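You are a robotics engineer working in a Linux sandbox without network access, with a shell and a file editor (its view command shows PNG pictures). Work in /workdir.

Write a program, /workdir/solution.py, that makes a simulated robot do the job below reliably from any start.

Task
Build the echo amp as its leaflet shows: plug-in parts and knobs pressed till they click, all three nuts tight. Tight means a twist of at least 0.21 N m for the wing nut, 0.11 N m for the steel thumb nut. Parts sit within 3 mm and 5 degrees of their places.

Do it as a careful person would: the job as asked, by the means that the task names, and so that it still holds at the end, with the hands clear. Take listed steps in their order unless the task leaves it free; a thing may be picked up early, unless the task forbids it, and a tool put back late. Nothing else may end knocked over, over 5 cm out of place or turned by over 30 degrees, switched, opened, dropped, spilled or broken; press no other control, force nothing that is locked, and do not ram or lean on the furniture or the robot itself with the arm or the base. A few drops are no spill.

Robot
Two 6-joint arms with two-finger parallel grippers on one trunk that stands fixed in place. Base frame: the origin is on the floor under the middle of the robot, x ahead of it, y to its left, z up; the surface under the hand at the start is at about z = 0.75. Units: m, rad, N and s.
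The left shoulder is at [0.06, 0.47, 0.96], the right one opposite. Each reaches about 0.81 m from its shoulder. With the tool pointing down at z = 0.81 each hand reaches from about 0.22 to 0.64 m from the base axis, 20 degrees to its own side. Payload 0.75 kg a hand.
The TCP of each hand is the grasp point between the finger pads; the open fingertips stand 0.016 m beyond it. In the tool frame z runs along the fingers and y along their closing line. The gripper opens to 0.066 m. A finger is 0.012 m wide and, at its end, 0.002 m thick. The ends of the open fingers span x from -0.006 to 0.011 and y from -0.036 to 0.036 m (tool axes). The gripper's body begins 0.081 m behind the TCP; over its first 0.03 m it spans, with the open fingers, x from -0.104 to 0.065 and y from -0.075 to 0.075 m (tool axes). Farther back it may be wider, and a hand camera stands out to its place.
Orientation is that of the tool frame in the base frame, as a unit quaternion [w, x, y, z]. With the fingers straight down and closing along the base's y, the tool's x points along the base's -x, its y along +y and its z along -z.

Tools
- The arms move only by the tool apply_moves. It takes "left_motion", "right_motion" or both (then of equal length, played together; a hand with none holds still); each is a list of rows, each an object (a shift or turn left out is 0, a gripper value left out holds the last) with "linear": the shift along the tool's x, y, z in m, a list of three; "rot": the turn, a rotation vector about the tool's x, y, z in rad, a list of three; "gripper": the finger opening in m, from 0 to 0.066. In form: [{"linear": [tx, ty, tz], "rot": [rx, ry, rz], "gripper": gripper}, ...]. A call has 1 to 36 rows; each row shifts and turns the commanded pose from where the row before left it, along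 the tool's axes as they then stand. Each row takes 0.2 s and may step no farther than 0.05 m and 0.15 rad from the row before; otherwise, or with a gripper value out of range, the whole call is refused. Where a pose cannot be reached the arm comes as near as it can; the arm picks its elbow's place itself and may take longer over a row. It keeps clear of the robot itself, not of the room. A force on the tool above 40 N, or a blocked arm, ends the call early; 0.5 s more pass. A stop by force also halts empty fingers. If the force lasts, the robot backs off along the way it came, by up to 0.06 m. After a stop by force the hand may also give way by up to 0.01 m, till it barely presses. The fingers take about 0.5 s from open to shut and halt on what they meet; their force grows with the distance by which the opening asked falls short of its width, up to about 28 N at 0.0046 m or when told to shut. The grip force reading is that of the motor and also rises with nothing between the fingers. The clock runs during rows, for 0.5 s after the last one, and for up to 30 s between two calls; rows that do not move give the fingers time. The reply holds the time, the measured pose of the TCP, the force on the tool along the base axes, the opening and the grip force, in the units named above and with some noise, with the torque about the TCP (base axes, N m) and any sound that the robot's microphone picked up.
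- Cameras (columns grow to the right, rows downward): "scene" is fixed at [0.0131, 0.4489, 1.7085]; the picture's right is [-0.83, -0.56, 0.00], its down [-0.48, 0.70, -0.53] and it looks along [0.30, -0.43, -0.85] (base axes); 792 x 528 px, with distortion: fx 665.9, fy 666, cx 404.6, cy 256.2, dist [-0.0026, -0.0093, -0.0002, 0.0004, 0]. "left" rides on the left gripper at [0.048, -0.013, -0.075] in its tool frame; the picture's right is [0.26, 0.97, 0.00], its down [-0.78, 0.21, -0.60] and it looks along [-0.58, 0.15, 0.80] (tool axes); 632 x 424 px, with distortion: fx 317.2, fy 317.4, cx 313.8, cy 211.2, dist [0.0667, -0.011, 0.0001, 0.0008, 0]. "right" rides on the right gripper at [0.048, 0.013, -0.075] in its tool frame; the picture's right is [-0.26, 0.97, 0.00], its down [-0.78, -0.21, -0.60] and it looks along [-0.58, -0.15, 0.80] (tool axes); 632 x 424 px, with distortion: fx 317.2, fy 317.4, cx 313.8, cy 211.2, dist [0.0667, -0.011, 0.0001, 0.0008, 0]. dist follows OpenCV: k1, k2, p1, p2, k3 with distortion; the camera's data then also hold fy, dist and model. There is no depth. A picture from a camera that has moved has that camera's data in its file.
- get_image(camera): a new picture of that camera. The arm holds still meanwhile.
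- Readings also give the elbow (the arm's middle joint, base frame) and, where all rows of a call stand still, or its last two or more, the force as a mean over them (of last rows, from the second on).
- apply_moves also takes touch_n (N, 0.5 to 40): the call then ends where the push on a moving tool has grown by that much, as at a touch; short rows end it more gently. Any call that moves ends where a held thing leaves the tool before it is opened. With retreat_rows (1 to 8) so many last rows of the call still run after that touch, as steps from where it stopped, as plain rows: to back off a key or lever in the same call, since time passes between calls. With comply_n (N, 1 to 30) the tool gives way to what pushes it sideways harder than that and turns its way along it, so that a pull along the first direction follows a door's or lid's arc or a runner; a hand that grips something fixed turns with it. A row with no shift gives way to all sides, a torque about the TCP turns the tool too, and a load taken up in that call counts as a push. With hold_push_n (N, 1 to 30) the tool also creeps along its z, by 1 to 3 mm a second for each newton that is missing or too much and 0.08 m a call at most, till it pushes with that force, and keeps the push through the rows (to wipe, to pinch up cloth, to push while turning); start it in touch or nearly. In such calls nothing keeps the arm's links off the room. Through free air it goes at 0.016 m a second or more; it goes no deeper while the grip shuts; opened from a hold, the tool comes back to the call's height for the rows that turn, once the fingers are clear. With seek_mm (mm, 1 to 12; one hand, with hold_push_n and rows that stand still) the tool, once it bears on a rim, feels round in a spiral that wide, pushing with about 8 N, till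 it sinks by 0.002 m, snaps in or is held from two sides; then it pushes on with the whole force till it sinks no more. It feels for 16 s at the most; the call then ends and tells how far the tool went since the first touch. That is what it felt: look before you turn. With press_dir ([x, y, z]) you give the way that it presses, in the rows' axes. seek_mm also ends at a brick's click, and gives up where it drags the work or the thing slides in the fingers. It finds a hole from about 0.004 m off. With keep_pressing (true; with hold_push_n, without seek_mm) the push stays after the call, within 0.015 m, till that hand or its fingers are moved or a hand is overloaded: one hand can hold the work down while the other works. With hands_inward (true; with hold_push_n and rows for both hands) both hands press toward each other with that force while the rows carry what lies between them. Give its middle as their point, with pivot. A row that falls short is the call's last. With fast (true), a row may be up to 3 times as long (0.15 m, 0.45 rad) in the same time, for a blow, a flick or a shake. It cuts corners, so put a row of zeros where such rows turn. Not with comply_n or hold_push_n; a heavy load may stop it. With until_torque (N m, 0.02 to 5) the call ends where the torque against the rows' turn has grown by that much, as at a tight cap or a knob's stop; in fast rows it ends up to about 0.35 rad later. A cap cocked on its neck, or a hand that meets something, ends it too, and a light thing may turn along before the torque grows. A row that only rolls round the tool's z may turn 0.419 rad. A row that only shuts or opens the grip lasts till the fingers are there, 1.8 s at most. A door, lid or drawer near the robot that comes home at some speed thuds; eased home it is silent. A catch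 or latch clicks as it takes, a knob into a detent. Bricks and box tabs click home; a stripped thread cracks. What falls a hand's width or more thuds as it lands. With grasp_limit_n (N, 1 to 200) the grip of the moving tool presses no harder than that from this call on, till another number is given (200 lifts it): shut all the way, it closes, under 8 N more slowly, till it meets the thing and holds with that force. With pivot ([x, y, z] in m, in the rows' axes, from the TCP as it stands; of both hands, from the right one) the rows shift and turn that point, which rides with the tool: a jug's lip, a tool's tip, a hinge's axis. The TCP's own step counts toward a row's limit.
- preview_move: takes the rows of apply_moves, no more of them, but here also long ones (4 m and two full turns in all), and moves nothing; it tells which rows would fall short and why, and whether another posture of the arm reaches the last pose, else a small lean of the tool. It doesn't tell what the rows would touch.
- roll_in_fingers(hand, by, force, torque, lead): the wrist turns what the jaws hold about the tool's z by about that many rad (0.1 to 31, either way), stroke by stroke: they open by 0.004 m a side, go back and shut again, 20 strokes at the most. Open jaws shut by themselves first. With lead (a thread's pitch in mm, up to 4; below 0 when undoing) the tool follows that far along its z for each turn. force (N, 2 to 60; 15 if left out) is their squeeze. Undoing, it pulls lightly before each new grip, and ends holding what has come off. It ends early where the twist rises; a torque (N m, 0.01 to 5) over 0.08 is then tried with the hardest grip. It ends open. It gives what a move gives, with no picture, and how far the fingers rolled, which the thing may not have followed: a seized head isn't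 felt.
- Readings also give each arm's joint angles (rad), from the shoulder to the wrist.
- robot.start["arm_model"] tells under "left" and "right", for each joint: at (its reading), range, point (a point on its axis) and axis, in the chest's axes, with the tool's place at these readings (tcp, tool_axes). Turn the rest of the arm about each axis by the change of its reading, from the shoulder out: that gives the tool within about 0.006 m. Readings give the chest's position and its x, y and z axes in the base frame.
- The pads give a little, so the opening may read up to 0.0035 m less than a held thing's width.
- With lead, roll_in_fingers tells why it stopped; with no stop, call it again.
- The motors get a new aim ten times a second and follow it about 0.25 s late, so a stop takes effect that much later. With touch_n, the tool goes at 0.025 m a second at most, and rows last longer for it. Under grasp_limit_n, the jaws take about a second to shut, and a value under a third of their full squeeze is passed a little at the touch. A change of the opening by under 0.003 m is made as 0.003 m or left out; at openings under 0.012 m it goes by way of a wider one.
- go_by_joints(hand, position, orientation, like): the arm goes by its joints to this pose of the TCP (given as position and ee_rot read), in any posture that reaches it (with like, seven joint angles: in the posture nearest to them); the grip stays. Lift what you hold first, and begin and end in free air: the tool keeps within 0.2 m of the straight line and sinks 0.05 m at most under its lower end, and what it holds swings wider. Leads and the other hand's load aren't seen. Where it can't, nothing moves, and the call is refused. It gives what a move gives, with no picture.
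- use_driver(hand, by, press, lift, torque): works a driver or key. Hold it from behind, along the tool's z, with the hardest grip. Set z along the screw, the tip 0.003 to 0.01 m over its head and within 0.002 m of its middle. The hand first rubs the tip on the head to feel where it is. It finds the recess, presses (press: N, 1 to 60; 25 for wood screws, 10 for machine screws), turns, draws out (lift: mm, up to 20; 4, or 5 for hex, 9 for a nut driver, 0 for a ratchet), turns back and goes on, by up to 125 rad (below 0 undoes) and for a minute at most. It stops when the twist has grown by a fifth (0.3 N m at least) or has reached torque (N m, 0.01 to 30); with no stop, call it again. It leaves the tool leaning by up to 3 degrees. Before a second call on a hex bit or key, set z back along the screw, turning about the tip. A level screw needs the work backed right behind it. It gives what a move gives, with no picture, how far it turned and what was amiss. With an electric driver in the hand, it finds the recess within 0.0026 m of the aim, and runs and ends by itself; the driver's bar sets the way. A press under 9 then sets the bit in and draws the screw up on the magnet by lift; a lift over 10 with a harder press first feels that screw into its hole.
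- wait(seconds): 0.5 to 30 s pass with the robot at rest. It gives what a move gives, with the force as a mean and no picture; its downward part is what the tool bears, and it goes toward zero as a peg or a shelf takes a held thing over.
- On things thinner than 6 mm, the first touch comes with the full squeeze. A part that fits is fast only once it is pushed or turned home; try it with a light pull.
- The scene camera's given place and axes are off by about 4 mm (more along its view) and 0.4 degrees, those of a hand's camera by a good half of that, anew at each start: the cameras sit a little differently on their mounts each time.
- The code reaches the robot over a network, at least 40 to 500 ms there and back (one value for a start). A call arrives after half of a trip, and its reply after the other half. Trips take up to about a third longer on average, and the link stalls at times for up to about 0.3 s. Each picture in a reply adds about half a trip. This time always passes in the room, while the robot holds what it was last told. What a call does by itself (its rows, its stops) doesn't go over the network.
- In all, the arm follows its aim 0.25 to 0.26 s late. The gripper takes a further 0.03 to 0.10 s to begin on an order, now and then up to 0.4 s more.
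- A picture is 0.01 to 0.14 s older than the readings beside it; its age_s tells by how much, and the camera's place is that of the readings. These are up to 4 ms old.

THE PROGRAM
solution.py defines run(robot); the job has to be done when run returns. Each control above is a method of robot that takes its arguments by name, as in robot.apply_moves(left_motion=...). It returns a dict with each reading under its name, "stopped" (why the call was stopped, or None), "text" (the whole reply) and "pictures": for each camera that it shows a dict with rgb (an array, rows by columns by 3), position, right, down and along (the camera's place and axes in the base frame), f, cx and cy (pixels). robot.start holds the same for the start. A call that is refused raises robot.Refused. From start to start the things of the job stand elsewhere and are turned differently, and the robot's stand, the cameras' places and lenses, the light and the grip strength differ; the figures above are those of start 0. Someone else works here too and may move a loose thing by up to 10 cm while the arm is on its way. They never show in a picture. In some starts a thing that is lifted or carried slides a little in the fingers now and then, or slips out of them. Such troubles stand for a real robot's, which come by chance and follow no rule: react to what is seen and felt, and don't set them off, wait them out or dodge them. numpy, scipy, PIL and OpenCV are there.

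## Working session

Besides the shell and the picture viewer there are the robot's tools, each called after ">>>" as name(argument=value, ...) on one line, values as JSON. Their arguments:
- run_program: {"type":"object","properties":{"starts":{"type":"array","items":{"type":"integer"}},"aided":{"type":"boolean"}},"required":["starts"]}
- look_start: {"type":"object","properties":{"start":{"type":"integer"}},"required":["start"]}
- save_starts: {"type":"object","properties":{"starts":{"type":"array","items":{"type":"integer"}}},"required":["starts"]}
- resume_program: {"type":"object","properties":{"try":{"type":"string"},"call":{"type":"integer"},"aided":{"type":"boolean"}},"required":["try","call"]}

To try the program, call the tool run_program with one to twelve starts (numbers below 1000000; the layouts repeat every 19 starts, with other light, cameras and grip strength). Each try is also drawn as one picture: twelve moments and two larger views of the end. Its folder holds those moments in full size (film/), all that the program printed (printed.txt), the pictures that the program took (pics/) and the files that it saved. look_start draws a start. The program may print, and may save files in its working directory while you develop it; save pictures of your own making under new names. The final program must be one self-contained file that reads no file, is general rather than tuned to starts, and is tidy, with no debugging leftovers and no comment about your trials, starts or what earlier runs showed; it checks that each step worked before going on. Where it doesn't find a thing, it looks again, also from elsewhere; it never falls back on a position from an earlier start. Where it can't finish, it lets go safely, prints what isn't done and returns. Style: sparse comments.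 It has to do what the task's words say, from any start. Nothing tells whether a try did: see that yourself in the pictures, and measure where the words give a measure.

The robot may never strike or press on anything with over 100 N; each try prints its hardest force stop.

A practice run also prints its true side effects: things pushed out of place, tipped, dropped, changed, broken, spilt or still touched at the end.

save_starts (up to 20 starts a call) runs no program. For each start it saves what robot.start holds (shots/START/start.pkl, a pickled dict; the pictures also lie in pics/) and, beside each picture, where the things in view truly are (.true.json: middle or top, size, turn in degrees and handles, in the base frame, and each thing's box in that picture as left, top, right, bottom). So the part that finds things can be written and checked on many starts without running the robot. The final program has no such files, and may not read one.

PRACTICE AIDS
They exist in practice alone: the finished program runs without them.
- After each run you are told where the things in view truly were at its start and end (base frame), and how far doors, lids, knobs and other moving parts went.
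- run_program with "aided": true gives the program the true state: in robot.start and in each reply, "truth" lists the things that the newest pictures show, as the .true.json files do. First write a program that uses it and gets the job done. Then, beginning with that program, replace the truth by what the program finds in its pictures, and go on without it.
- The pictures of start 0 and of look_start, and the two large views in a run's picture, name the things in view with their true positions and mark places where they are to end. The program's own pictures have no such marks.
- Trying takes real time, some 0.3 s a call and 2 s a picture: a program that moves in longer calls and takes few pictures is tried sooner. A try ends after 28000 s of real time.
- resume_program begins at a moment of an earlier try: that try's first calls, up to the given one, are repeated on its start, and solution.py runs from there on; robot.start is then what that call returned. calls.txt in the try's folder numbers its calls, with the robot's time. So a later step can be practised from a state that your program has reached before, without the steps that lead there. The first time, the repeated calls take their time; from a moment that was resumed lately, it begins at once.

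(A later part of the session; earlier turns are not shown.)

```bash
cd /workdir/dev; cat src/p9_bench.py
```

```text
# ---------------------------------------------------------------- handling things

# Tool poses, from a point, that show the point at a slant between the open fingers.
PEEKS = np.array([pose(R=DOWN @ about(Y, lean * DEG)) @ pose((back, 0, -height))
                  for lean in LEANS[:9] for back, height in ((55, 50), (70, 85))])


class Bench(World):
    """The arms' skills at the table."""

    def travel(self, arm, goal, opening=None):
        if not self.other(arm).parked:
            self.park(self.other(arm))
        arm.parked = False
        self.steer(arm, goal, opening)

    def park(self, arm):
        side = np.sign(arm.shoulder[Y])
        self.steer(arm, pose((330, side * 480, 980), about(Z, -side * 0.3) @ DOWN))
        arm.parked = True

    def steer(self, arm, goal, opening=None, again=True):
        """Moves over everything to a pose. Near full stretch, friction alone may stop the arm; then it goes on once."""
        cargo = apply(arm.held.local, arm.held.shape.points) if arm.held else np.zeros((0, 3))
        path = route(self.room(), arm, goal, max(arm.gap, opening or 0), cargo)
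        motions = np.diff([arm.exact_joints()] + path, axis=0)
        path = [q + arm.trail(motion) for q, motion in zip(path, motions) if np.abs(motion).max() > 0.004]
        try:
            arm.follow(path + path[-1:])
        except Overloaded:
            if not again or arm.spare_reach(arm.T) > 50:
                raise
            self.steer(arm, goal, opening, False)
        if opening is not None and abs(opening - arm.opening) > 0.5:
            arm.grip(opening)
        arm.lead = np.zeros(6)

    def settle(self, arm, goal, sideways, upward):
        for _ in range(5):
            arm.land(goal)
            miss = apply(arm.T, PINCH) - apply(goal, PINCH)
            if norm(miss[:2]) < sideways and abs(miss[Z]) < upward:
                break

    def find_top(self, thing):
        """Looks at an end of a lying part to learn which end is its top."""
        tools = shifted(YAWS[:, None] @ PEEKS, thing.middle).reshape(-1, 4, 4)
        room, costs, votes = self.room([thing]), [], []
        for arm in self.arms:
            ways = (tools @ arm.camera.local)[:, :3, 3] - thing.middle
            sight = thing.middle + np.linspace(0.15, 1, 30)[:, None, None] * ways
            hidden = (sight[..., Z] < room.maps[4][room.cells(sight)]).any(0)
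            costs.append(grasp_costs(self.room(), arm, raised(tools, -10), 52, 0.1) + 9 * hidden + norm(ways) / 40
                         + 8 * (1 - np.abs(unit(ways) @ thing.T[:3, Z])))
        costs = np.array(costs)
        for _ in range(4):
            a, k = np.unravel_index(costs.argmin(), costs.shape)
            costs[a, norm(tools[:, :3, 3] - tools[k, :3, 3]) < 35] += 3
            arm = self.arms[a]
            self.travel(arm, tools[k], 66)
            if (arm.camera.place - thing.middle) @ thing.T[:3, Z] < 0:
                thing.local, votes = half_turned(thing.local, thing.shape), [-vote for vote in votes]
            view = self.view(arm)
            if not self.measure(view, arm, thing, NUDGED):
                self.lose(thing, "is not where it was")
            marked, plain = (view.shades(view.project(apply(thing.fit.T, points))[None])[0].mean(0)
                             for points in thing.kind.badge)
            silver = shade(SILVER) - shade(thing.shape.colour)
            votes.append((marked - plain) @ silver / (silver @ silver) - 0.24)
            self.note(view, arm, f"top {thing.name} {np.round(votes, 2)} {thing.fit.share:.2f}")  # DEV
            if abs(sum(votes)) > 0.12:
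                break
        if sum(votes) < 0:
            thing.local = half_turned(thing.local, thing.shape)
        thing.top_known = True

    def take(self, arm, thing, grip):
        start, width = thing.middle, grip.width

        def goal():
            return thing.T @ grip.T

        def check():
            if not self.look(arm, thing, doubt=NUDGED) or norm(thing.middle - start) > 12:
                self.lose(thing, "is not where it was")

        self.travel(arm, raised(goal(), 42), self.room([thing]).opening(goal(), grip))
        check()
        arm.land(raised(goal(), 14))
        check()
        self.settle(arm, goal(), 1.0, 0.8)
        off = twist_between(np.eye(4), inverse(arm.T) @ goal())
        arm.grip(0)
        if not max(width - 4.5, 0.6 * width) < arm.gap < width + 2:
            raise Failed(f"the grip missed the {thing.name}")
        thing.origin = thing.T
        thing.reset(arm, nudged(np.eye(4), off * (1, 0, 1, 0, 1, 0)) @ inverse(grip.T), IN_HAND)
        arm.held, arm.load, arm.hold = thing, thing.kind.weight, grip

    def check_grip(self, arm, at_amp=False):
        """Measures how the held thing lies in the fingers."""
        thing = arm.held
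        if arm.gap < 0.5 * arm.hold.width or not self.look(arm, thing, SLIPPED, at_amp):
            raise Failed(f"the {thing.name} is not in the fingers as it was")

    def let_go(self, arm, parent):
        thing, arm.held, arm.load = arm.held, None, 0.0
        thing.attach(parent)
        arm.grip(self.room([thing]).opening(arm.T, arm.hold))
        arm.rise(35)

    def set_down(self, arm, T, checked=True):
        thing = arm.held

        def goal(height):
            return raised(T @ inverse(thing.local), height)

        self.travel(arm, goal(25))
        if checked:
            self.check_grip(arm)
        arm.land(goal(4))
        arm.sink(thing.place[Z] - T[Z, 3] + 1)
        self.let_go(arm, None)
        thing.reset(None, T, SET_DOWN)
        if not self.look(arm, thing, doubt=NUDGED):
            self.lose(thing, "did not stay as it was set down")

    def refuge(self, arm):
        """Where to put down what the hand carries: a small thing on a bare spot, a large one where it came from."""
        thing, room = arm.held, self.room()
        poses, cramped = self.spots(room, thing, thing.place)
        poses = poses[:, None] @ thing.kind.turns
        costs = grasp_costs(room, arm, poses @ inverse(thing.local), arm.hold.width, 0.3) + cramped[:, None] + tilt_of(poses)
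        if thing.shape.radius > 35 or np.isinf(costs).all():
            return thing.origin
        return poses[np.unravel_index(costs.argmin(), costs.shape)]

    def free(self, arm):
        """Puts down what the hand carries, opens it and lifts it clear."""
        thing = arm.held
        for _ in range(2):
            if arm.held and not thing.mounted and arm.gap > 0.5 * arm.hold.width:
                with suppress(Failed):
                    arm.rise(25)
                    self.set_down(arm, self.refuge(arm), checked=False)
        if arm.held and thing.mounted:
            thing.attach(None if thing is self.chassis else self.chassis)
        elif arm.held:
            self.forget(thing)
        arm.held, arm.load = None, 0.0
        with suppress(Stopped):
            arm.grip(min(arm.gap + 10, 66))
            arm.rise(45)

    def drag(self, arm, goal):
        """Pulls what the hand grips along the table till the tool is at the goal."""
        lead = np.zeros(6)
        for _ in range(10):
            way = twist_between(arm.T, goal)
            if norm(way[:2]) < 5:
                break
            q = arm.joints(nudged(arm.T, way * min(1, 20 / norm(way[:2]))))
            arm.go(q + lead)
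            lead = np.clip(lead + 0.6 * (q - arm.exact_joints()), -0.1, 0.1)
        arm.go(arm.exact_joints())

    def haul(self, chassis, goal):
        """Slides the chassis over the table."""
        costs = self.costs(self.room([chassis]), CHASSIS, [chassis.T, goal], 0.3).sum(0)[..., 0]
        a, g = np.unravel_index(costs.argmin(), costs.shape)
        if np.isinf(costs.min()):
            raise Failed("the chassis is out of reach")
        arm = self.arms[a]
        self.take(arm, chassis, CHASSIS.grips[g])
        for _ in range(8):
            chassis.loosen(NUDGED / 4 + IN_HAND / 4)
            way = twist_between(chassis.T, goal) if self.look(arm, chassis, doubt=NUDGED) else np.zeros(6)
            print("   haul", arm.name, way[:3].round(), (way[3:] / DEG).round(1), round(arm.gap, 1))  # DEV
            if norm(way[:2]) < 7:
                break
            self.drag(arm, nudged(chassis.T, way * min(1, 45 / norm(way[:2]))) @ inverse(chassis.local))
        self.let_go(arm, None)
        chassis.reset(None, CHASSIS.resting(chassis.T), spread((3, 3, 1), (0.1, 0.1, 2)))
        if not self.look(arm, chassis, doubt=NUDGED):
            raise Failed("the chassis is not where it was left")

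    def spots(self, room, thing, goal):
        """Poses in which to set a thing down, for either arm and between the two, and how cramped they are."""
        grid = np.array([(x, y, TABLE_Z) for x in range(290, 640, 10) for y in range(-520, 530, 10)])
        free = room.free_radius(grid) - min(thing.shape.radius, 40)
        far = np.array([norm(grid[:, :2] - arm.shoulder[:2]) for arm in self.arms])
        detour = norm(grid - thing.place) + norm(grid - goal)
        merits = [np.minimum(free, 90) - 0.5 * np.maximum(np.abs(d - 420) - 50, 0) - 0.05 * detour for d in far]
        merits += [np.minimum(free, 40) - 0.5 * np.maximum(far[k], 650) - np.maximum(far[1 - k], 560) for k in (0, 1)]
        merits += [np.minimum(free, 55) - np.maximum(far.max(0), 570)]
        chosen, left = [], free > 12
        for merit in merits + merits:
            if left.any():
                chosen.append(np.where(left, merit, -np.inf).argmax())
                left &= norm(grid - grid[chosen[-1]]) > 25
        kind, tilt = thing.kind, tilt_of(thing.T)
        rests = [rest for rest in kind.rests if tilt_of(rest) < 2.5] if kind.lies or tilt > 1 else kind.rests[:1]
        poses = kind.poses(rests + [kind.flip] * int(tilt > 2.5))
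        poses = shifted(poses, grid[chosen, None]).reshape(-1, 4, 4)
        free = room.free_radius(placed(poses, thing.shape.points)).min(1)
        return poses[free > 10], np.maximum(50 - free[free > 10], 0) / 20

    def costs(self, room, kind, poses, lean_cost):
        """Grasp costs by pose, arm, grip and symmetric turn of the part."""
        tools = np.reshape(poses, (-1, 1, 1, 4, 4)) @ kind.turns @ kind.tools[:, None]
        return np.stack([grasp_costs(room, arm, tools, kind.widths[:, None], lean_cost) for arm in self.arms],
                        1) + kind.fines[:, None]

    def plan(self, thing, site):
        """The arm and grip to take a thing with, and where to set it down first. With no site, it is only put aside."""
        kind, room, toll = thing.kind, self.room([thing]), REGRASP * (1 + thing.regrasps / 2)
        here = self.costs(room, kind, thing.T, 0.3)[0]
        direct = np.full(here.shape[:2], np.inf)
        if site:
            direct = self.costs(room, kind, site.T, 1e3 if site.torque else 2.0)[0].min(-1)
            direct[:, kind.fines >= MAKESHIFT] = np.inf
        onward = direct
        if (here.min(-1) + direct).min() > toll:
            poses, cramped = self.spots(room, thing, site.T[:3, 3] if site else thing.place)
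            there = self.costs(room, kind, poses, 0.3) + cramped[:, None, None, None] / 2
            detour = norm(poses[:, :3, 3] - thing.place) / 400
            for _ in range(4):
                beyond = (there.min(-1) + onward).min((1, 2)) if site else detour
                through = there + toll + beyond[:, None, None, None]
                onward = np.minimum(direct, through.min((0, 3), initial=np.inf))
        total = here + onward[..., None]
        a, g, turn_index = np.unravel_index(total.argmin(), total.shape)
        if total.min() > 100:
            raise Failed(f"no way to bring the {thing.name} to its place")
        stop = None
        if direct[a, g] > onward[a, g]:
            k, other_turn = np.unravel_index(through[:, a, g].argmin(), through[:, a, g].shape)
            stop = poses[k] @ kind.turns[other_turn]
        self.total = total.min()  # DEV
        return self.arms[a], g, kind.turns[turn_index], stop

    def ease(self, thing, without=(), ghosts=()):
        """The cost of the best grip on a thing where it lies, as if other things were gone or were there."""
        return self.costs(Room(self.ground, self.bodies([thing, *without]) + list(ghosts)), thing.kind, thing.T, 0.3).min()

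    def clear_away(self, things, area):
        """Puts things aside, off the area that these points span."""
        ground = self.ground.copy()
        Room.stamp(self.ground, area * (1, 1, 0) + (TABLE_Z + 0.5) * UP)
        try:
            for thing in things:
                self.lift(thing, None)
        finally:
            self.ground = ground

    def unblock(self, thing):
        """Moves a loose neighbour that keeps the hand from a thing."""
        if np.isinf(self.ease(thing)):
            for other in sorted(self.loose(), key=lambda other: norm(other.place - thing.place))[1:6]:
                if np.isfinite(self.ease(thing, [other])) and np.isfinite(self.ease(other)):
                    return self.clear_away([other], thing.place + 75 * YAWS[:, :3, X])

    def lift(self, thing, site):
        """Picks a thing up and, if it needs another grip, sets it down. Returns the arm that still holds it."""
        self.unblock(thing)
        if not thing.top_known and 1 < tilt_of(thing.T) < 2.5:
            self.find_top(thing)
        arm, g, turned, stop = self.plan(thing, site)
        thing.local, grip = thing.local @ turned, thing.kind.grips[g]
        if stop is None and thing.shape.radius > 50:
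            self.travel(arm, raised(site.T @ grip.T, 45), 66)
            if not self.bearings(self.view(arm), arm):
                raise Failed("the amp is not where it was")
        self.take(arm, thing, grip)
        arm.rise(20)
        self.check_grip(arm)
        if stop is None:
            return arm
        self.set_down(arm, stop)
        thing.regrasps += 1
        return None

    def fetch(self, thing, site):
        """Gets the thing into a hand that can bring it to its site. Returns that arm."""
        for _ in range(7):
            arm = self.lift(thing, site)
            if arm:
                return arm
        raise Failed(f"the {thing.name} could not be regrasped")

    def enter(self, arm, site):
        """Lines the held part up over its site and lowers it in, feeling around if it does not go."""
        thing = arm.held
        tools = site.T @ site.kind.turns @ inverse(thing.local)
        awkward = grasp_costs(self.room(), arm, tools, arm.hold.width, 1.0)
        roll = joints_for(shifted(tools, -arm.shoulder))[0][:, 5]
        site.local = site.local @ site.kind.turns[(np.minimum(awkward, 50) + 0.1 * np.abs(roll + 1.5 * (site.torque > 0))).argmin()]

        def goal(height, side=0):
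            return shifted(site.T @ inverse(thing.local), side + (site.entry + height) * UP)

        def sunk():
            return site.entry - site.miss(thing)[1]

        for height in (60 if thing.kind is HOOD else 25, 70):
            self.travel(arm, goal(height))
            self.check_grip(arm, True)
            if self.amp_seen or thing.shape.radius > 50:
                break
        else:
            raise Failed("the amp is not where it was")
        bias = np.zeros(3)
        for attempt in range(10):
            side = 0.45 * np.sqrt(max(attempt - 1, 0)) * about(Z, 2.4 * attempt)[:, X]
            for landing in range(5):
                arm.land(goal(3, side + bias))
                if not landing:
                    self.check_grip(arm, True)
                off = apply(thing.T, site.keys) - apply(goal(3, side + bias) @ thing.local, site.keys)
                if norm(off[:, :2]).max() < site.play * (1 + landing / 5):
                    break
            before = site.miss(thing)  # DEV
            arm.sink(4.5 - sunk())
            for depth in (-np.inf, 0.8):
                if depth < sunk() < 2.2:
                    arm.go(arm.aim + arm.lean_on(-3 * UP, thing.place))
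            print("   enter", attempt, landing, np.round(before, 2), np.round(site.miss(thing), 2), bias.round(1), arm.force)  # DEV
            if sunk() < 0.8:
                bias = np.clip(bias + 0.5 * (site.T[:3, 3] + side - thing.place) * (1, 1, 0), -2, 2)
            elif sunk() < 2.2 and site.clicks and attempt > 1:
                self.press(arm, thing.place, (7, 10, 13))
            if sunk() > 2.2 or "snap" in arm.heard:
                return
        raise Failed(f"the {thing.name} does not go in")

    def press(self, arm, point, forces):
        """Bears down harder and harder till a part is heard to click or something gives."""
        q, level = arm.aim, arm.place[Z]
        with suppress(Stopped):
            for force in forces:
                if "snap" in arm.heard or arm.place[Z] < level - 2.5:
                    break
                arm.go(q + arm.lean_on(-force * UP, point))
                print("   press", force, arm.force, round(arm.place[Z] - level, 1), arm.heard)  # DEV

    def insert(self, thing, site):
        """Brings a part to its site. A nut is left in the fingers, on the start of its thread."""
        arm = self.fetch(thing, site)
        arm.heard = ""
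        self.enter(arm, site)
        site.part, site.arm, thing.mounted = thing, arm, True
        if site.torque:
            arm.sink(site.miss(thing)[1] - 4)
            return site.take_over(5, THREADED)
        if "snap" not in arm.heard:
            arm.sink(site.miss(thing)[1] + 0.5)
            self.press(arm, thing.place, (7, 10, 13, 16) if site.clicks else (3,))
        site.done = site.clicks and "snap" in arm.heard
        print("   seat", np.round(site.miss(thing), 2))  # DEV
        arm.relax()
        self.chassis.loosen(JOLTED * (1 + site.miss(thing)[0] ** 2))
        self.let_go(arm, site.base)
        site.take_over(0, SEATED)
        seen = self.look(arm, thing, SLIPPED, True)
        sideways, height = site.miss(thing)
        print("   left", seen, np.round(site.miss(thing), 2))  # DEV
        site.done |= not site.clicks and seen and sideways < 3 and height < 2

    def push_home(self, site):
        """Presses on the top of a part that stands in its socket, with the fingertips."""
        thing, kind = site.part, site.kind
        top = thing.shape.high[Z] * UP
        grips = (kind.turns[:, None] @ kind.tools[(kind.widths == kind.widths[0]) & (tilt_of(kind.tools) > 2)]).reshape(-1, 4, 4)
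        grips = shifted(grips, top - (grips @ (PINCH[X], 0, TIP, 1))[:, :3])
        room, tools = self.room([thing]), thing.T @ grips
        costs = np.array([grasp_costs(room, arm, tools, -3, 2.0) + 0.01 * norm((tools - arm.T)[:, :3, Y]) + arm.parked
                          for arm in self.arms])
        a, g = np.unravel_index(costs.argmin(), costs.shape)
        arm, grip = self.arms[a], grips[g]
        self.travel(arm, raised(thing.T @ grip, 25), 0 if kind.shape.high[:2].max() < 11 else 12)
        if not self.look(arm, thing, SLIPPED, True) or site.miss(thing)[0] > 4:
            site.give_up()
        self.settle(arm, raised(thing.T @ grip, 4), 1.2, 2)
        arm.heard = ""
        arm.sink(4.5)
        self.press(arm, apply(thing.T, top), (10, 14, 18))
        site.done |= "snap" in arm.heard
        arm.rise(30)
        self.chassis.loosen(JOLTED)

    def nut_grip(self, site, ahead):
        """The tool's pose at the start of a stroke, with the nut so far ahead of the roll axis."""
        nut, arm, winged = site.part, site.arm, site.kind is WING
        heading = joints_for(shifted(pose(nut.place, DOWN), -arm.shoulder))[0][5] + 1.45
        R = about(Z, heading + winged * wrap(yaw_of(nut.T) - heading, np.pi)) @ DOWN
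        return pose(nut.place + (TIP + (4.5 if winged else 3.8) - site.miss(nut)[1]) * UP - ahead * R[:, X], R)

    def screw(self, site):
        """Turns a nut home in strokes. A wing nut is tight at its torque, a round one once the fingers have slipped on it."""
        nut, arm, winged = site.part, site.arm, site.kind is WING
        opening, free, proof, rubs = 42 if winged else 26, [], 0.0, False
        if not arm.held:
            self.travel(arm, raised(self.nut_grip(site, 0), 25), opening)
            self.look(arm, nut, SLIPPED, True)
        for stroke in range(32):
            height = site.miss(nut)[1]
            near_seat = height < (2 if rubs else 1)
            if not arm.held:
                self.settle(arm, self.nut_grip(site, 2.5 if near_seat else 0.8), 1.0, 0.7)
                arm.grip(0)
                if arm.gap < 9:
                    site.give_up()
                arm.held = nut
            start, roll, idle = arm.aim, arm.q[5], np.mean(free) if free else 0.1
            if winged:
                extra = arm.twist(np.pi, 0.45, idle + 1.45 * site.torque) - idle
                proof += 0.5 * (near_seat and extra[-1] >= 1.45 * site.torque)
            else:
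                extra = (arm.twist(1.8, 0.3) if near_seat else arm.twist(np.pi, 0.45, idle + 1.1 * site.torque)) - idle
                proof += near_seat * max(extra.mean() - 0.02, 0) / (2.2 * site.torque)
            free += list(extra + idle) if stroke and height > 2 else []
            rubs, turned, arm.held = extra[-3:].mean() > 0.06, arm.q[5] - roll, None
            site.take_over(max(height - turned / 7.3, 0), THREADED + winged * spread(0, (0, 0, 15)), -turned)
            self.chassis.loosen(4 * JOLTED)
            arm.grip(opening)
            if not stroke or height < 2:
                self.look(arm, nut, at_amp=True)
            arm.go(start)
            self.look(arm, nut, at_amp=True)
            print("   stroke", stroke, np.round(site.miss(nut), 1), round(idle, 3), (extra * 100).round(), round(proof, 2), TRUE(self, nut))  # DEV
            if proof >= 1:
                site.done = True
                return arm.rise(35)
        raise Failed(f"the {nut.name} does not tighten")
```

```bash
cd /workdir/dev; cat src/pA_job.py; sed -n 1,140p src/p2_parts.py
```

```text
# ---------------------------------------------------------------- the job

# Where a hand goes to survey its side of the table: x, y, z, yaw and lean in degrees.
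TOUR = ([(320, 120, 1090, 0, 8)] + [(270, y, 960, 0, 0) for y in (20, 190, 360, 520)]
        + [(400, y, 950, 0, 12) for y in (450, 250, 70)]
        + [(480, y, 970, 90, 18) for y in (130, 250, 370)] + [(480, y, 970, -90, 18) for y in (400, 280, 160)])


class Job(Bench):
    def __init__(self, robot):
        super().__init__(robot)
        self.tours = 0

    def survey(self):
        """Tours the table with both hand cameras, each time along another way."""
        shots, offset = [], about(Z, 2.4 * self.tours) @ (30, 0, -15) * (self.tours > 0)
        self.tours += 1
        for arm in self.arms:
            side = np.sign(arm.shoulder[Y])
            for x, y, z, yaw, lean in TOUR:
                R = about(Y, -lean * DEG) @ about(Z, side * (yaw + offset[Y] / 2) * DEG) @ DOWN
                self.travel(arm, pose((x, side * y, z) + offset, R), 66)
                shots.append((arm, arm.reply, arm.picture()))
        self.keep(shots)  # DEV
        try:
            self.take_stock(shots)
        finally:
            for arm in self.arms:
                arm.call("wait", seconds=0.5)

    def berth(self, chassis):
        """The shift of the chassis that brings its sites best into reach, and the loose things in its way."""
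        shifts = np.array([(x, y, 0) for x in range(-220, 50, 10) for y in range(-150, 160, 10)], float)
        way = np.linspace(0, 1, 13)[:, None, None, None] * shifts[:, None]
        small = [thing for thing in self.loose() if thing.kind.perch < 2 and thing.kind is not HOOD]
        free = self.room(small + [chassis]).free_radius(apply(chassis.T, chassis.shape.footprint(0, 24)) + way).min(2)
        cost = np.where((free[2:] >= np.clip(free[0] - 1, 2, 10)).all(0) | ~shifts.any(1), 0, np.inf)
        cost += norm(shifts) / 80 + np.maximum(16 - free[-1], 0) / 8 + 0.7 * shifts.any(1)
        hinders = []
        for thing in small:
            points = apply(inverse(chassis.T), apply(thing.T, thing.shape.points[::4]) - way)
            gap = (np.abs(points[..., :2]) - chassis.shape.high[:2]).max(-1).min(2)
            hinders.append((gap < np.minimum(gap[0] - 1, 12)).any(0) | (gap[-1] < 14))
            cost += (3 if thing.kind is TONE else 1) * hinders[-1]
        for site in self.sites:
            options = []
            for arm in self.arms:
                far = norm((site.T[:3, 3] + shifts - arm.shoulder)[:, :2]) + 20 * (site.kind is HOOD)
                handed = all(norm((thing.place - arm.shoulder)[:2]) > 700 for thing in self.all_of(site.kind))
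                options.append((np.maximum(far - 550, 0) / 30) ** 2 + 50 * (site.torque > 0) * (far > 580)
                               + handed * (1.5 + site.kind.shape.radius / 25))
            cost += np.min(options, 0)
        best = cost.argmin()
        print("   berth", shifts[best], round(cost[best], 1), [thing.name for thing, hinder in zip(small, hinders) if hinder[best]])  # DEV
        return shifts[best], [thing for thing, hinder in zip(small, hinders) if hinder[best]]

    def make_room(self):
        """Clears the way and slides the chassis to where both hands reach it."""
        chassis = self.chassis
        for _ in range(3):
            shift, hindrances = self.berth(chassis)
            lane = apply(chassis.T, chassis.shape.footprint(20))
            self.clear_away(hindrances, np.r_[lane, lane + shift])
            if not shift.any():
                return
            self.haul(chassis, shifted(chassis.T, shift))

    def make_way(self, site):
        """Puts aside the loose things that the hood would put out of reach."""
        hood = self.all_of(HOOD)[0]
        near = [thing for thing in self.loose() if thing is not hood and norm(thing.place - site.T[:3, 3]) < 220]
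        self.clear_away([thing for thing in near if self.ease(thing, [hood], [(hood.shape, site.T)]) > 5],
                        apply(site.T, hood.shape.footprint(30)))

    def pick(self, site):
        """The part for a site. Like parts are shared out from right to left."""
        spare = sorted((thing for thing in self.loose() if thing.kind is site.kind), key=lambda thing: thing.place[Y])
        places = sorted(other.T[Y, 3] for other in self.sites if other.kind is site.kind and not other.part)
        if not spare:
            raise Failed(f"no {site.kind.name} is in sight")
        for thing in spare:
            if site.miss(thing)[0] < 12:
                return thing
        return spare[min(places.index(site.T[Y, 3]), len(spare) - 1)]

    def fill(self, site):
        """Does one step of the leaflet. A part that will not click is taken out, and turned over if it may be upside down."""
        thing = site.part or self.pick(site)
        if site.kind is HOOD and not site.part:
            self.make_way(site)
        for _ in range(3):
            if not site.part:
                self.insert(thing, site)
            if site.torque:
                self.screw(site)
            elif site.clicks and not site.done:
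                self.push_home(site)
            if site.done:
                return self.reseat(site)
            site.disown()
            if not site.clicks:
                break
            if thing.two_way:
                thing.local = thing.local @ site.kind.flip
        raise Failed(f"the {site.kind.name} is not seated")

    def reseat(self, site):
        """Presses the plug-in parts round a site again if one was heard to come loose."""
        if "pop" in site.arm.heard:
            for other in self.sites:
                if other.clicks and other.done and norm(other.T[:3, 3] - site.T[:3, 3]) < 45:
                    other.done = False
                    self.push_home(other)
                    other.done = True

    def work(self):
        """Goes on from where the job stands."""
        self.survey()
        if not any(site.part for site in self.sites):
            if self.missing():
                self.survey()
            self.sites = leaflet(self.chassis)
            self.make_room()
        for site in self.undone():
            self.fill(site)

    def undone(self):
        return [site for site in self.sites if not site.done]

    def build(self):
        """Works till the amp is built or the same step has gone wrong several times."""
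        for arm in self.arms:
            self.measure_fingers(arm, self.robot.start["pictures"][arm.name])
        setbacks = []
        while setbacks.count(len(self.undone())) < 5:
            try:
                return self.work()
            except Failed as trouble:
                print(f"Setback: {trouble}.")
                setbacks.append(len(self.undone()))
                for arm in self.arms:
                    if not arm.parked:
                        self.free(arm)


def run(robot):
    job = Job(robot)
    job.build()
    for arm in job.arms:
        with suppress(Failed):
            job.park(arm)
    undone = [site.kind.name for site in job.undone()] if job.sites else ["everything"]
    print("Not done: " + ", ".join(undone) + "." if undone else "The amp is built.")
# ---------------------------------------------------------------- the kit

# Colours are red, green, blue and the finish: 1 mirrors its surroundings, -1 is rounded and shows no creases.
BENCH = (215, 202, 172, 0)
BLACK = (45, 44, 44, 0)
SLATE = (66, 66, 70, 0)
WHITE = (235, 230, 222, 0)
STEEL = (175, 175, 172, 1)
PLATE = (150, 155, 160, 1)
SILVER = (190, 192, 190, 1)
BORE = (75, 70, 55, 0)
BRASS = (190, 140, 45, 0)
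COPPER = (190, 95, 35, -1)
GREEN = (52, 105, 67, 0)
POT = (55, 125, 92, 0)
BLUE = (60, 110, 210, 0)
NAVY = (52, 66, 125, 0)
RED = (205, 60, 52, 0)
BROWN = (185, 125, 60, 0)
ORANGE = (250, 160, 60, 0)
YELLOW = (225, 200, 50, 0)

POST = (-62, 30)
STUDS = [(-88, -16), (88, -16)]
SHAFTS = [(x, -46) for x in (-57, -19, 19, 57)]
SOCKETS = {"sink": (2, 18, 44.6, 18.6, BLACK), "relay": (41, 14, 19.6, 23.5, BLACK),
           "blue": (-12, -10, 11.5, 30.5, BLUE), "red": (14, -10, 11.5, 30.5, RED),
           "fuse": (39, -10, 23.6, 9.7, WHITE)}
CAP_SOCKETS = [(-40, 13), (-40, -11)]


def chassis_shape():
    s = Shape(3.0)
    s.box(0, 0, 207, 138.6, 6.6, 7, PLATE)
    s.frame(0, 0, 200, 132, 2.4, 7, 13.1, PLATE)
    s.step = 1.5
    for i, j in itertools.product((-1, 0, 1), (-1, 1)):
        s.drum(34 + 53 * i, 30 + 22 * j, 4, 7, 17.1, WHITE)
    for i in (-1, 1):
        s.drum(34 + 53 * i, 8, 1.85, 17.1, 21.5, WHITE, rims=())
        s.drum(71 * i, -40, 1.85, 30, 34, WHITE, rims=())
    for i in (-1, 0, 1):
        s.box(71 * i, -46, 7.9, 23.9, 7, 30, WHITE)
    for x, y in STUDS:
        s.drum(x, y, 3.8, 7, 59.6, BRASS)
        s.drum(x, y, 2.45, 59.6, 72, STEEL, rims=())
    s.drum(*POST, 8.05, 7, 25, BLACK, rims=(0,))
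    s.drum(*POST, 4.5, 25, 31, BLACK, rims=(), sides=False)
    s.drum(*POST, 2.85, 31, 53, STEEL, rims=())
    return s.done()


def main_shape():
    s = Shape(2.0)
    s.box(0, 0, 116, 55.8, 0, 1.6, GREEN)
    for i in (-1, 1):
        s.spot(53 * i, -22, 2.2, 1.6, SILVER)
    for x, y in CAP_SOCKETS:
        s.drum(x, y, 10.55, 1.6, 6.25, BLACK, bore=8.25)
    for x, y, width, depth, colour in SOCKETS.values():
        s.frame(x, y, width, depth, 1.95, 1.6, 6.25, colour)
    return s.done()


def tone_shape():
    s = Shape(2.0)
    s.box(0, 0, 152, 26, 0, 1.6, BROWN)
    for i in (-1, 1):
        s.spot(71 * i, 6, 2.25, 1.6, SILVER)
    for x, _ in SHAFTS:
        s.box(x, 0, 13.5, 13.5, 1.6, 11.4, POT)
        s.drum(x, 0, 3, 11.4, 45, STEEL)
    s.box(0, 9.4, 14, 5, 1.6, 7.6, WHITE)
    return s.done()


def hood_shape():
    s = Shape(2.0)
    s.box(0, 0, 205, 137.2, 0, 54, NAVY)
    s.step = 1.5
    for x, y in SHAFTS:
        s.spot(x, y, 4.7, 54, (12, 12, 14, 1))
    for x, y in STUDS:
        s.spot(x, y, 3.55, 54, (12, 12, 14, 1))
    for i in (-1, 1):
        s.drum(42 * i, 6, 4.6, 54, 76, STEEL, rims=(0,))
    s.box(0, 6, 84, 9.2, 79.5, 88.5, STEEL, False)
    return s.done()


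def ring_shape():
    s = Shape(2.0)
    s.drum(0, 0, 28, 7, 18, YELLOW)
    s.drum(0, 0, 27.9, 7.1, 21, COPPER, rims=(), sides=False)
    s.drum(0, 0, 27.1, 2.6, 24.2, COPPER, rims=(1,), sides=False)
    s.drum(0, 0, 21, 0, 26, COPPER, rims=(), sides=False)
    return s.done()


def disc_shape():
    s = Shape(1.5)
    s.drum(0, 0, 23, 0, 2, STEEL, rims=(1,), sides=False)
    s.drum(0, 0, 8, 2, 8.7, STEEL)
    s.spot(0, 0, 3.45, 8.7, BORE)
    return s.done()


def wing_shape():
    s = Shape(1.2)
    s.drum(0, 0, 6.5, 0, 9, STEEL)
    s.spot(0, 0, 3.2, 9, BORE)
    for i in (-1, 1):
        s.box(11 * i, 0, 10, 2.4, 3, 13, STEEL)
    return s.done()


def nut_shape():
    s = Shape(1.2)
    s.drum(0, 0, 6.95, 0, 10, STEEL)
    s.spot(0, 0, 2.8, 10, BORE)
    return s.done()


def knob_shape():
    s = Shape(1.2)
    s.drum(0, 0, 9.5, 0, 14.8, BLACK)
    s.drum(0, 0, 8.6, 14.8, 16, BLACK, rims=(), sides=False)
    s.spot(0, 0, 7.55, 16, SILVER)
    return s.done()


def cap_shape():
    s = Shape(1.2)
    s.drum(0, 0, 7.9, 0.4, 25.3, NAVY)
    s.drum(0, 0, 6.9, 0, 25.95, NAVY, rims=(), sides=False)
    s.spot(0, 0, 6.0, 26, SILVER)
    return s.done()


def relay_shape():
```

```bash
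cd /workdir/dev; sed -n 140,292p src/p2_parts.py; cat src/p7_find.py
```

```text
def relay_shape():
    s = Shape(1.2)
    s.box(0, 0, 15, 18.8, 0, 16.8, ORANGE)
    return s.done()


def fuse_shape():
    s = Shape(1.2)
    s.box(0, 0, 18.8, 4.8, 0, 17, YELLOW)
    for i in (-1, 1):
        s.box(5 * i, 0, 3.2, 1.7, 17, 17.05, SILVER)
    return s.done()


def sink_shape():
    s = Shape(2.0)
    s.box(0, 0, 40, 2.9, 0, 32, STEEL)
    for x in np.linspace(-19.4, 19.4, 9):
        s.box(x, 0, 1.26, 14, 0, 32, STEEL)
    return s.done()


def module_shape(colour, chip):
    s = Shape(1.2)
    s.box(0, 0, 7.2, 25.4, 0, 7.7, BLACK)
    s.box(0, 0, 1.6, 26, 7.7, 30.5, colour)
    s.box(0, 0, 5.4, 12, 15, 26, chip)
    return s.done()


def rack_shape():
    s = Shape(2.0)
    s.box(0, 0, 46, 46, -4, 0, SLATE)
    s.frame(0, 0, 15, 34, 3, 0, 4, SLATE)
    return s.done()


# A finger's cross sections from its tip back: z, x from and to, and its inner and outer face.
FINGER = [(16, -1.3, 7.5, 0, 2), (-15, -12.5, 15, 3, 15.1), (-45, -26, 29, 3, 27), (-78, -26, 29, 0, 30)]


def finger_shape(side, margin):
    s = Shape(1.5)
    rings = [[(x, side * u, z + margin) for x in (x0 - margin, x1 + margin) for u in (inner, outer + margin)]
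             for z, x0, x1, inner, outer in FINGER]
    for near, far in zip(rings, rings[1:]):
        s.wedge(near + far, BLACK)
    for k in (0, 3):
        s.line(rings[0][k], rings[1][k])
    s.line(rings[0][0], rings[0][2])
    return s.done()


TIP = 16.0
PINCH = np.array([3.0, 0.0, 11.0])
DOWN = np.diag([-1.0, 1.0, -1.0])
YAWS = spin(np.arange(24) * np.pi / 12)
MAKESHIFT = 5.0
LEANS = (0, 8, -8, 16, -16, 24, -24, 32, -32, 40, -40, 48, -48)


Pinch = namedtuple("Pinch", "point heading width fine cant slack floor", defaults=(0, 0, 9, None))
Grip = namedtuple("Grip", "T width fine slack")


class Kind:
    """A sort of part.

    It stands on a perch or, if it lies, may lie on its side; falls are the axes and angles by which it can end up tipped.
    The badge holds silver points of its top, and plain points.
    """

    def __init__(self, name, shape, turns, pinches, lies=False, falls=(), weight=0.0, ahead=3.0, perch=0.0, badge=None):
        self.name, self.shape, self.lies, self.weight = name, shape, lies, weight
        self.ahead, self.perch, self.badge = ahead, perch, badge
        self.turns, self.flip = spin(np.arange(turns) * 2 * np.pi / turns), self.tipped(X, 180)
        self.rests = [np.eye(4)] + [self.tipped(*fall) for fall in [(X, 90)] * lies + list(falls)]
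        self.usual = raised(self.poses(self.rests[:1 + lies]), perch)
        self.grips = []
        for pinch in pinches:
            self.add(self.rests[0], pinch, (0, 180)[:1 + turns % 2], LEANS[:9 if lies else None])
            if len(self.rests) > 1 and turns > 1 and pinch.fine < MAKESHIFT:
                self.add(self.flip, pinch._replace(point=apply(self.flip, pinch.point)), (0,), LEANS[:5])
            for rest in self.rests[1:]:
                if tilt_of(rest) < 2.5 and abs((rest @ spin(pinch.heading * DEG))[Z, X]) < 0.1:
                    self.add(rest, pinch)
        if lies:
            width, _, length = shape.high - shape.low
            self.add(self.rests[1], Pinch(shape.middle, 90, length, 1), leans=LEANS[:1 if turns > 2 else None])
            for heading in np.arctan2(length, width) / DEG * np.array([-1, 1]):
                self.add(self.rests[1], Pinch(shape.middle, heading, np.hypot(width, length), MAKESHIFT))
        self.tools, self.widths, self.fines, _ = (np.array(column) for column in zip(*self.grips))

    def tipped(self, axis, angle):
        R = about(axis, angle * DEG)
        return pose(-(np.vstack(self.shape.hulls) @ R[Z]).min() * UP, R)

    def add(self, rest, pinch, flips=(0, 180), leans=LEANS):
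        """Adds grips whose fingertips stay above the part's floor and the table."""
        outline = [(-2, 0, TIP), (8, 0, TIP), (-7, 0, 1), (11, 0, 1)]
        for flip, lean in itertools.product(flips, leans):
            R = about(Z, (pinch.heading + flip - 90) * DEG) @ DOWN @ about(X, pinch.cant * DEG) @ about(Y, lean * DEG)
            T = pose(apply(rest, pinch.point) - R @ (self.ahead, 0, PINCH[Z]), R)
            if pinch.floor:
                T = shifted(T, max(pinch.floor - apply(inverse(rest) @ T, outline)[:, Z].min(), 0) * rest[:3, Z])
            T = raised(T, max(0.8 - self.perch * (rest is self.rests[0]) - apply(T, outline)[:, Z].min(), 0))
            self.grips.append(Grip(inverse(rest) @ T, pinch.width, pinch.fine, pinch.slack))

    def poses(self, rests):
        """The distinct ways to turn the part in these rests, with its middle over the origin."""
        poses = np.concatenate([YAWS[:24 // len(self.turns) if abs(rest[Z, Z]) > 0.9 else 24] @ rest for rest in rests])
        return shifted(poses, poses[:, :3, :3] @ self.shape.middle * (-1, -1, 0))

    def resting(self, T):
        """The nearest pose in which the part rests."""
        rest = max(self.rests, key=lambda rest: rest[Z, :3] @ T[Z, :3])
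        level = TABLE_Z + self.perch * (rest is self.rests[0] and T[Z, 3] > TABLE_Z + self.perch / 2 - 1)
        rest = spin(yaw_of(T @ inverse(rest))) @ rest
        return shifted(rest, (*(apply(T, self.shape.middle) - apply(rest, self.shape.middle))[:2], level))


CHASSIS = Kind("chassis", chassis_shape(), 1, [Pinch((0, -46, 22), 0, 8), Pinch((0, -46, 22), 90, 24, 1.5)])
RING = Kind("ring transformer", ring_shape(), 24, [Pinch((0, 0, 13), 0, 56)], weight=2.0)
DISC = Kind("clamp disc", disc_shape(), 24, [Pinch((0, 0, 7.8), 0, 16)])
WING = Kind("wing nut", wing_shape(), 2, [Pinch((0, 0, 8), 90, 13), Pinch((0, 0, 9), 0, 32, 2)]
            + [Pinch((0, 0, 8), 90 + off, 13.5, MAKESHIFT + (off / 30) ** 2) for off in (-42, -25, 25, 42)],
            falls=[(X, 90)], ahead=1.0)
TONE = Kind("tone board", tone_shape(), 1, [Pinch((x, 0, 9.5), 90, 13.5, slack=5, floor=4.3) for x in (-19, 19)]
            + [Pinch((x, -1.5, 9.5), 0, 13.5, abs(x) / 19, slack=4.5, floor=4.3) for x, _ in SHAFTS],
            falls=[(X, -103), (X, 103)], perch=1.0)
MAIN = Kind("main board", main_shape(), 1, [Pinch((14, 0, 2.5), 90, 56), Pinch((14, 0.5, 6), 90, 54, 1.5, floor=1.4),
                                            Pinch((-12, -0.5, 7.6), 0, 11.5, 3, slack=5, floor=2.3)]
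            + [Pinch((14, 0, -0.4), 90, 56, 0.5, cant) for cant in (-8, 8)], perch=11.0)
CAP = Kind("capacitor", cap_shape(), 24, [Pinch((0, 0, 17), 0, 16)], lies=True,
           badge=([(x, y, 26) for x in (-2, 2) for y in (-2, 2)], [(x, 7, z) for x in (-3, 3) for z in (6, 20)]))
RELAY = Kind("relay", relay_shape(), 2, [Pinch((0, 0, 12), 0, 15), Pinch((0, 0, 12), 90, 19)]
             + [Pinch((0, 0, 10), heading, 24, MAKESHIFT) for heading in (-51, 51)], falls=[(X, 90), (Y, 90)])
FUSE = Kind("fuse", fuse_shape(), 2, [Pinch((0, 0, 12), 0, 19), Pinch((0, 0, 12), 90, 5)], lies=True,
            badge=([(x, 0, 17) for x in (-5.6, -4.4, 4.4, 5.6)], [(x, 0, 17) for x in (-1.5, -0.5, 0.5, 1.5)]))
SINK = Kind("heat sink", sink_shape(), 2, [Pinch((0, 0, 21), 0, 40), Pinch((0, 0, 24), 90, 14)], lies=True)
MODULE_PINCHES = [Pinch((0, 0, 22), 0, 5), Pinch((0, 0, 24), 90, 24)]
BLUE_MODULE = Kind("blue module", module_shape(BLUE, BLACK), 2, MODULE_PINCHES, falls=[(Y, 92)], perch=4.0)
RED_MODULE = Kind("red module", module_shape(RED, SILVER), 2, MODULE_PINCHES, falls=[(Y, 92)], perch=4.0)
RACK = rack_shape()
HOOD = Kind("hood", hood_shape(), 1, [Pinch((0, 6, 83), 90, 9)], weight=2.5)
NUT = Kind("thumb nut", nut_shape(), 24, [Pinch((0, 0, 6.5), 0, 14)], falls=[(X, 90)], ahead=1.0)
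KNOB = Kind("knob", knob_shape(), 24, [Pinch((0, 0, 9), 0, 19)], falls=[(X, 90), (X, 180)],
            badge=([(x, y, 16) for x in (-3, 3) for y in (-3, 3)], [(x, 8.5, z) for x in (-4, 4) for z in (4, 11)]))
# In the order in which they are looked for.
KIT = {HOOD: 1, MAIN: 1, TONE: 1, RING: 1, SINK: 1, DISC: 1, BLUE_MODULE: 1, RED_MODULE: 1, RELAY: 1, CAP: 2, FUSE: 1,
       KNOB: 4, WING: 1, NUT: 2}


# ---------------------------------------------------------------- finding things

PACE = 2.0
CLUTTER = 12.0
PLAN = np.stack(np.meshgrid(np.arange(240, 800, PACE), np.arange(-800, 700, PACE), indexing="ij"), -1).astype(np.float32)


def resemblance(shades, shape):
    """How much shades look like a body, and how much they speak against its edge being near."""
    strange, like = strangeness(shades), likeness(shades, shape.colour)
    return strange * like, strange * (0.35 + 0.65 * like if shape.colour[3] > 0 else like)


class Scan:
    """A view that is searched for things not yet known. It leaves out what known bodies cover."""

    def __init__(self, view, bodies):
        self.view, self.bodies = view, []
        self.open = 1 - cv2.dilate(view.cover([]), np.ones((9, 9))).astype(np.float32)
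        self.leave_out(bodies)

    def leave_out(self, bodies):
        self.bodies += bodies
        self.open *= 1 - cv2.dilate(self.view.cover(bodies), np.ones((5, 5)))

    def plan(self, height):
        """The picture laid over the table's plan at this height: which cells it shows, and their shades."""
        camera, lens = np.float32(self.view.camera), self.view.lens
        drop, way = camera[Z, 3] - np.float32(TABLE_Z + height), PLAN - camera[:2, 3]
        local = way @ camera[:2, :3] - drop * camera[Z, :3]
        steep = way[..., X] ** 2 + way[..., Y] ** 2 < (1.5 * drop) ** 2
        seen = steep & (np.maximum(np.abs(local[..., X]), 1.5 * np.abs(local[..., Y])) < 1.1 * local[..., Z])
        pixels = np.full(PLAN.shape, -9, np.float32)
        pixels[seen] = lens.project(local[seen])
        shown = sample(self.open, pixels) > 0.99
        return shown, shade(sample(self.view.rgb, pixels)[shown] * self.view.gain)

    def window(self, shape, T, widen):
        """A coarse grid of pixels round a body, with their shades and whether they are open."""
        middle = apply(inverse(self.view.camera), apply(T, shape.middle))
        pace = max(1.0, shape.radius * self.view.lens.focal[0] / middle[Z] / 18)
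        half = int(widen * shape.radius * self.view.lens.focal[0] / middle[Z] / pace) + 4
        pixels = pixel_grid(*(u + pace * np.arange(-half, half + 1) for u in self.view.lens.project(middle)))
        return pixels, self.view.shades(pixels), sample(self.open, pixels)

    def stencil(self, shape, T, rays):
        """The body's colours in a window, its silhouette and a band round that."""
        _, index, colours = self.view.render(rays.reshape(-1, 3), [(shape, T)])
        inside = np.float32(index >= 0).reshape(rays.shape[:2])
        band = cv2.dilate(inside, np.ones((7, 7))) - cv2.dilate(inside, np.ones((3, 3)))
        return colours.reshape(*inside.shape, 4), inside, band

    def slide(self, shape, poses):
        """Shifts each pose along the table to where its silhouette fits best. Returns merits and poses."""
        pixels, shades, shown = self.window(shape, poses[0], 1.9)
        edge = len(pixels) // 5
        rays = self.view.rays(pixels[edge:-edge, edge:-edge])
        own, clutter = (np.float32(values * shown) for values in resemblance(shades, shape))
        found = []
        for T in poses:
            colours, inside, band = self.stencil(shape, T, rays)
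            weight = np.float32(inside * (0.25 + likeness(shade(colours), shape.colour)))
            merits = [cv2.matchTemplate(a, b, cv2.TM_CCORR) for a, b in
                      ((own, weight), (shown, weight), (clutter, band), (shown, band))]
            merits = merits[0] / (0.7 * merits[1] + 0.3 * weight.sum() + 1) - merits[2] / (merits[3] + 0.2 * band.sum() + 1)
            middle, best = apply(T, shape.middle), np.unravel_index(merits.argmax(), merits.shape)
            pixel = self.view.project(middle) + pixels[best] - pixels[edge, edge]
            found.append((merits.max(), shifted(T, self.view.on_level(pixel, middle[Z]) - middle)))
        return found

    def judge(self, shape, T):
        """How well the body explains its pixels, and how much of it is in sight."""
        pixels, shades, shown = self.window(shape, T, 1.05)
        colours, inside, band = self.stencil(shape, T, self.view.rays(pixels))
        strange = strangeness(shades)
        agreement = np.where(colours[..., 3] > 0, 0.3 + 0.7 * strange, strange) * likeness(shades, colours)
        clutter = resemblance(shades, shape)[1]
        merit = np.average(agreement, weights=inside * shown + 1e-6) - np.average(clutter, weights=band * shown + 1e-6)
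        return merit, (inside * shown).sum() / (inside.sum() + 1)

    def sharpness(self, shape, T):
        """How good a look this view gives of the body."""
        middle = apply(T, shape.middle)
        if not self.view.shows(middle):
            return 0.0
        pixels, _, shown = self.window(shape, T, 1.05)
        inside = self.stencil(shape, T, self.view.rays(pixels))[1]
        in_sight, size = (inside * shown).sum() / (inside.sum() + 1), np.sqrt(inside.sum()) * norm(pixels[0, 1] - pixels[0, 0])
        return in_sight ** 3 * size * unit(self.view.camera[:3, 3] - middle)[Z]


def seeds(scans, shape, height, allowed, count):
    """Points of the table where a patch of the body's colour and size shows."""
    sums = np.zeros((3, *PLAN.shape[:2]), np.float32)
    for scan in scans:
        shown, shades = scan.plan(height)
        sums[:, shown] += (*resemblance(shades, shape), np.ones(len(shades)))
    size = 0.3 * np.sqrt(np.sort(shape.high - shape.low)[1:].prod()) / PACE
    own, clutter = (cv2.GaussianBlur(sums[k], (0, 0), sigma) / (cv2.GaussianBlur(sums[2], (0, 0), sigma) + 0.2)
                    for k, sigma in ((0, size), (1, 2.2 * size)))
    merit = allowed * own * (1 - clutter) ** 3
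    peaks = np.argwhere((merit == cv2.dilate(merit, np.ones((7, 7)))) & (merit > 0.005))
    return [np.r_[PLAN[i, j], TABLE_Z] for i, j in sorted(peaks, key=lambda peak: -merit[tuple(peak)])[:count]]


def best_scans(scans, shape, T, count):
    sharpness = np.array([scan.sharpness(shape, T) for scan in scans])
    return [k for k in np.argsort(-sharpness)[:count] if sharpness[k] > 0.15 * sharpness.max()]


def half_turned(T, shape):
    middle = apply(T, shape.middle)
    return shifted(spin(np.pi) @ shifted(T, -middle), middle)


def examine(scans, shape, T, cov):
    """Fits a guess to these views. Returns its merit and its pose."""
    for scan in scans:
        fit = scan.view.track(shape, T, cov, scan.bodies, 14 if shape.radius > 50 else 6)
        if fit.share > 0.45:
            T, cov = fit.T, np.linalg.inv(np.linalg.inv(cov) + 0.1 * fit.share ** 8 * fit.info)
    rows = []
    for scan in scans:
        fit = scan.view.track(shape, T, spread(1.5, 0.7), scan.bodies)
        rows.append((*scan.judge(shape, fit.T), fit.share))
    colours, in_sight, edges = np.transpose(rows)
    return (colours + edges) @ in_sight ** 2 / (in_sight @ in_sight + 0.15), T


def find(scans, kind, lies, allowed, count, cov):
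    """The best candidates for a kind of part that lies in one of these ways, as merit and pose."""
    shape, leads, found = kind.shape, [], []

    def best_of(near, poses):
        return max((examine(near, shape, T, cov) for T in poses), key=first)

    for point in seeds(scans, shape, apply(lies[-1], shape.heart)[Z], allowed, count if shape.radius > 50 else 4 * count + 4):
        poses = shifted(lies, point)
        near = [scans[k] for k in best_scans(scans, shape, poses[0], 4)]
        guesses = [sorted(scan.slide(shape, poses), key=first, reverse=True)[:3] for scan in near[:2]]
        if guesses and max(guess[0][0] for guess in guesses) > 0:
            leads.append((best_of(near, [guess[0][1] for guess in guesses])[0], near, [T for _, T in sum(guesses, [])]))
    for _, near, poses in sorted(leads, key=first, reverse=True)[:count]:
        best = best_of(near, poses)
        for _ in range(3 if best[0] > 0.5 else 0):
            rest = kind.resting(best[1])
            near = [scans[k] for k in best_scans(scans, shape, rest, 4)] or near
            before, best = best[0], best_of(near, [rest, half_turned(rest, shape)] if len(kind.turns) == 1 else [rest])
            if best[0] < before + 0.04:
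                break
        found.append(best)
    return sorted(found, key=first, reverse=True)


def morph(cells, operation, size):
    disc = cv2.getStructuringElement(cv2.MORPH_ELLIPSE, (int(size / PACE) | 1,) * 2)
    return cv2.morphologyEx(cells.astype(np.uint8), operation, disc) > 0


def patch_areas(cells):
    """For each marked cell, the area of the patch that it belongs to."""
    _, labels, stats, _ = cv2.connectedComponentsWithStats(cells.astype(np.uint8))
    return cells * stats[labels, cv2.CC_STAT_AREA] * PACE ** 2


def relief(scans, bodies):
    """Heights over the plan of what is no part of the kit: low clutter, the leaning leaflet and the wall."""
    shown, bare = np.zeros((2, *PLAN.shape[:2]))
    for scan in scans:
        cells, shades = scan.plan(2)
        shown[cells] += 1
        bare[cells] += 1 - strangeness(shades)
    areas = patch_areas(morph(bare > 0.5 * shown, cv2.MORPH_OPEN, 26))
    clear = np.argwhere(areas > 0.15 * areas.max())
    table, known = np.zeros((2, *PLAN.shape[:2]), np.uint8)
    cv2.fillConvexPoly(table, cv2.convexHull(clear[:, ::-1].astype(np.int32)), 1)
    for shape, T in bodies:
        corners = (apply(T, np.vstack(shape.hulls))[:, :2] - PLAN[0, 0]) / PACE
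        cv2.fillConvexPoly(known, cv2.convexHull(corners[:, ::-1].round().astype(np.int32)), 1)
    odd = patch_areas((bare < 0.3 * shown) & (table > 0) & ~morph(known, cv2.MORPH_DILATE, 8)) > 50
    tall = odd & morph(morph(odd, cv2.MORPH_OPEN, 66), cv2.MORPH_DILATE, 30)
    behind = np.maximum.accumulate(tall & (PLAN[..., X] > 400), axis=0).cumsum(0) * PACE
    heights = np.where(table > 0, TABLE_Z + CLUTTER * odd, TABLE_Z - 1)
    heights = np.maximum(heights, (behind > 0) * (TABLE_Z + np.minimum(CLUTTER + behind / 0.215, 320)))
    heights[0], heights[int(np.percentile(clear[:, 0], 99)):] = TABLE_Z - 1, 1500
    return heights.astype(np.float32)
```

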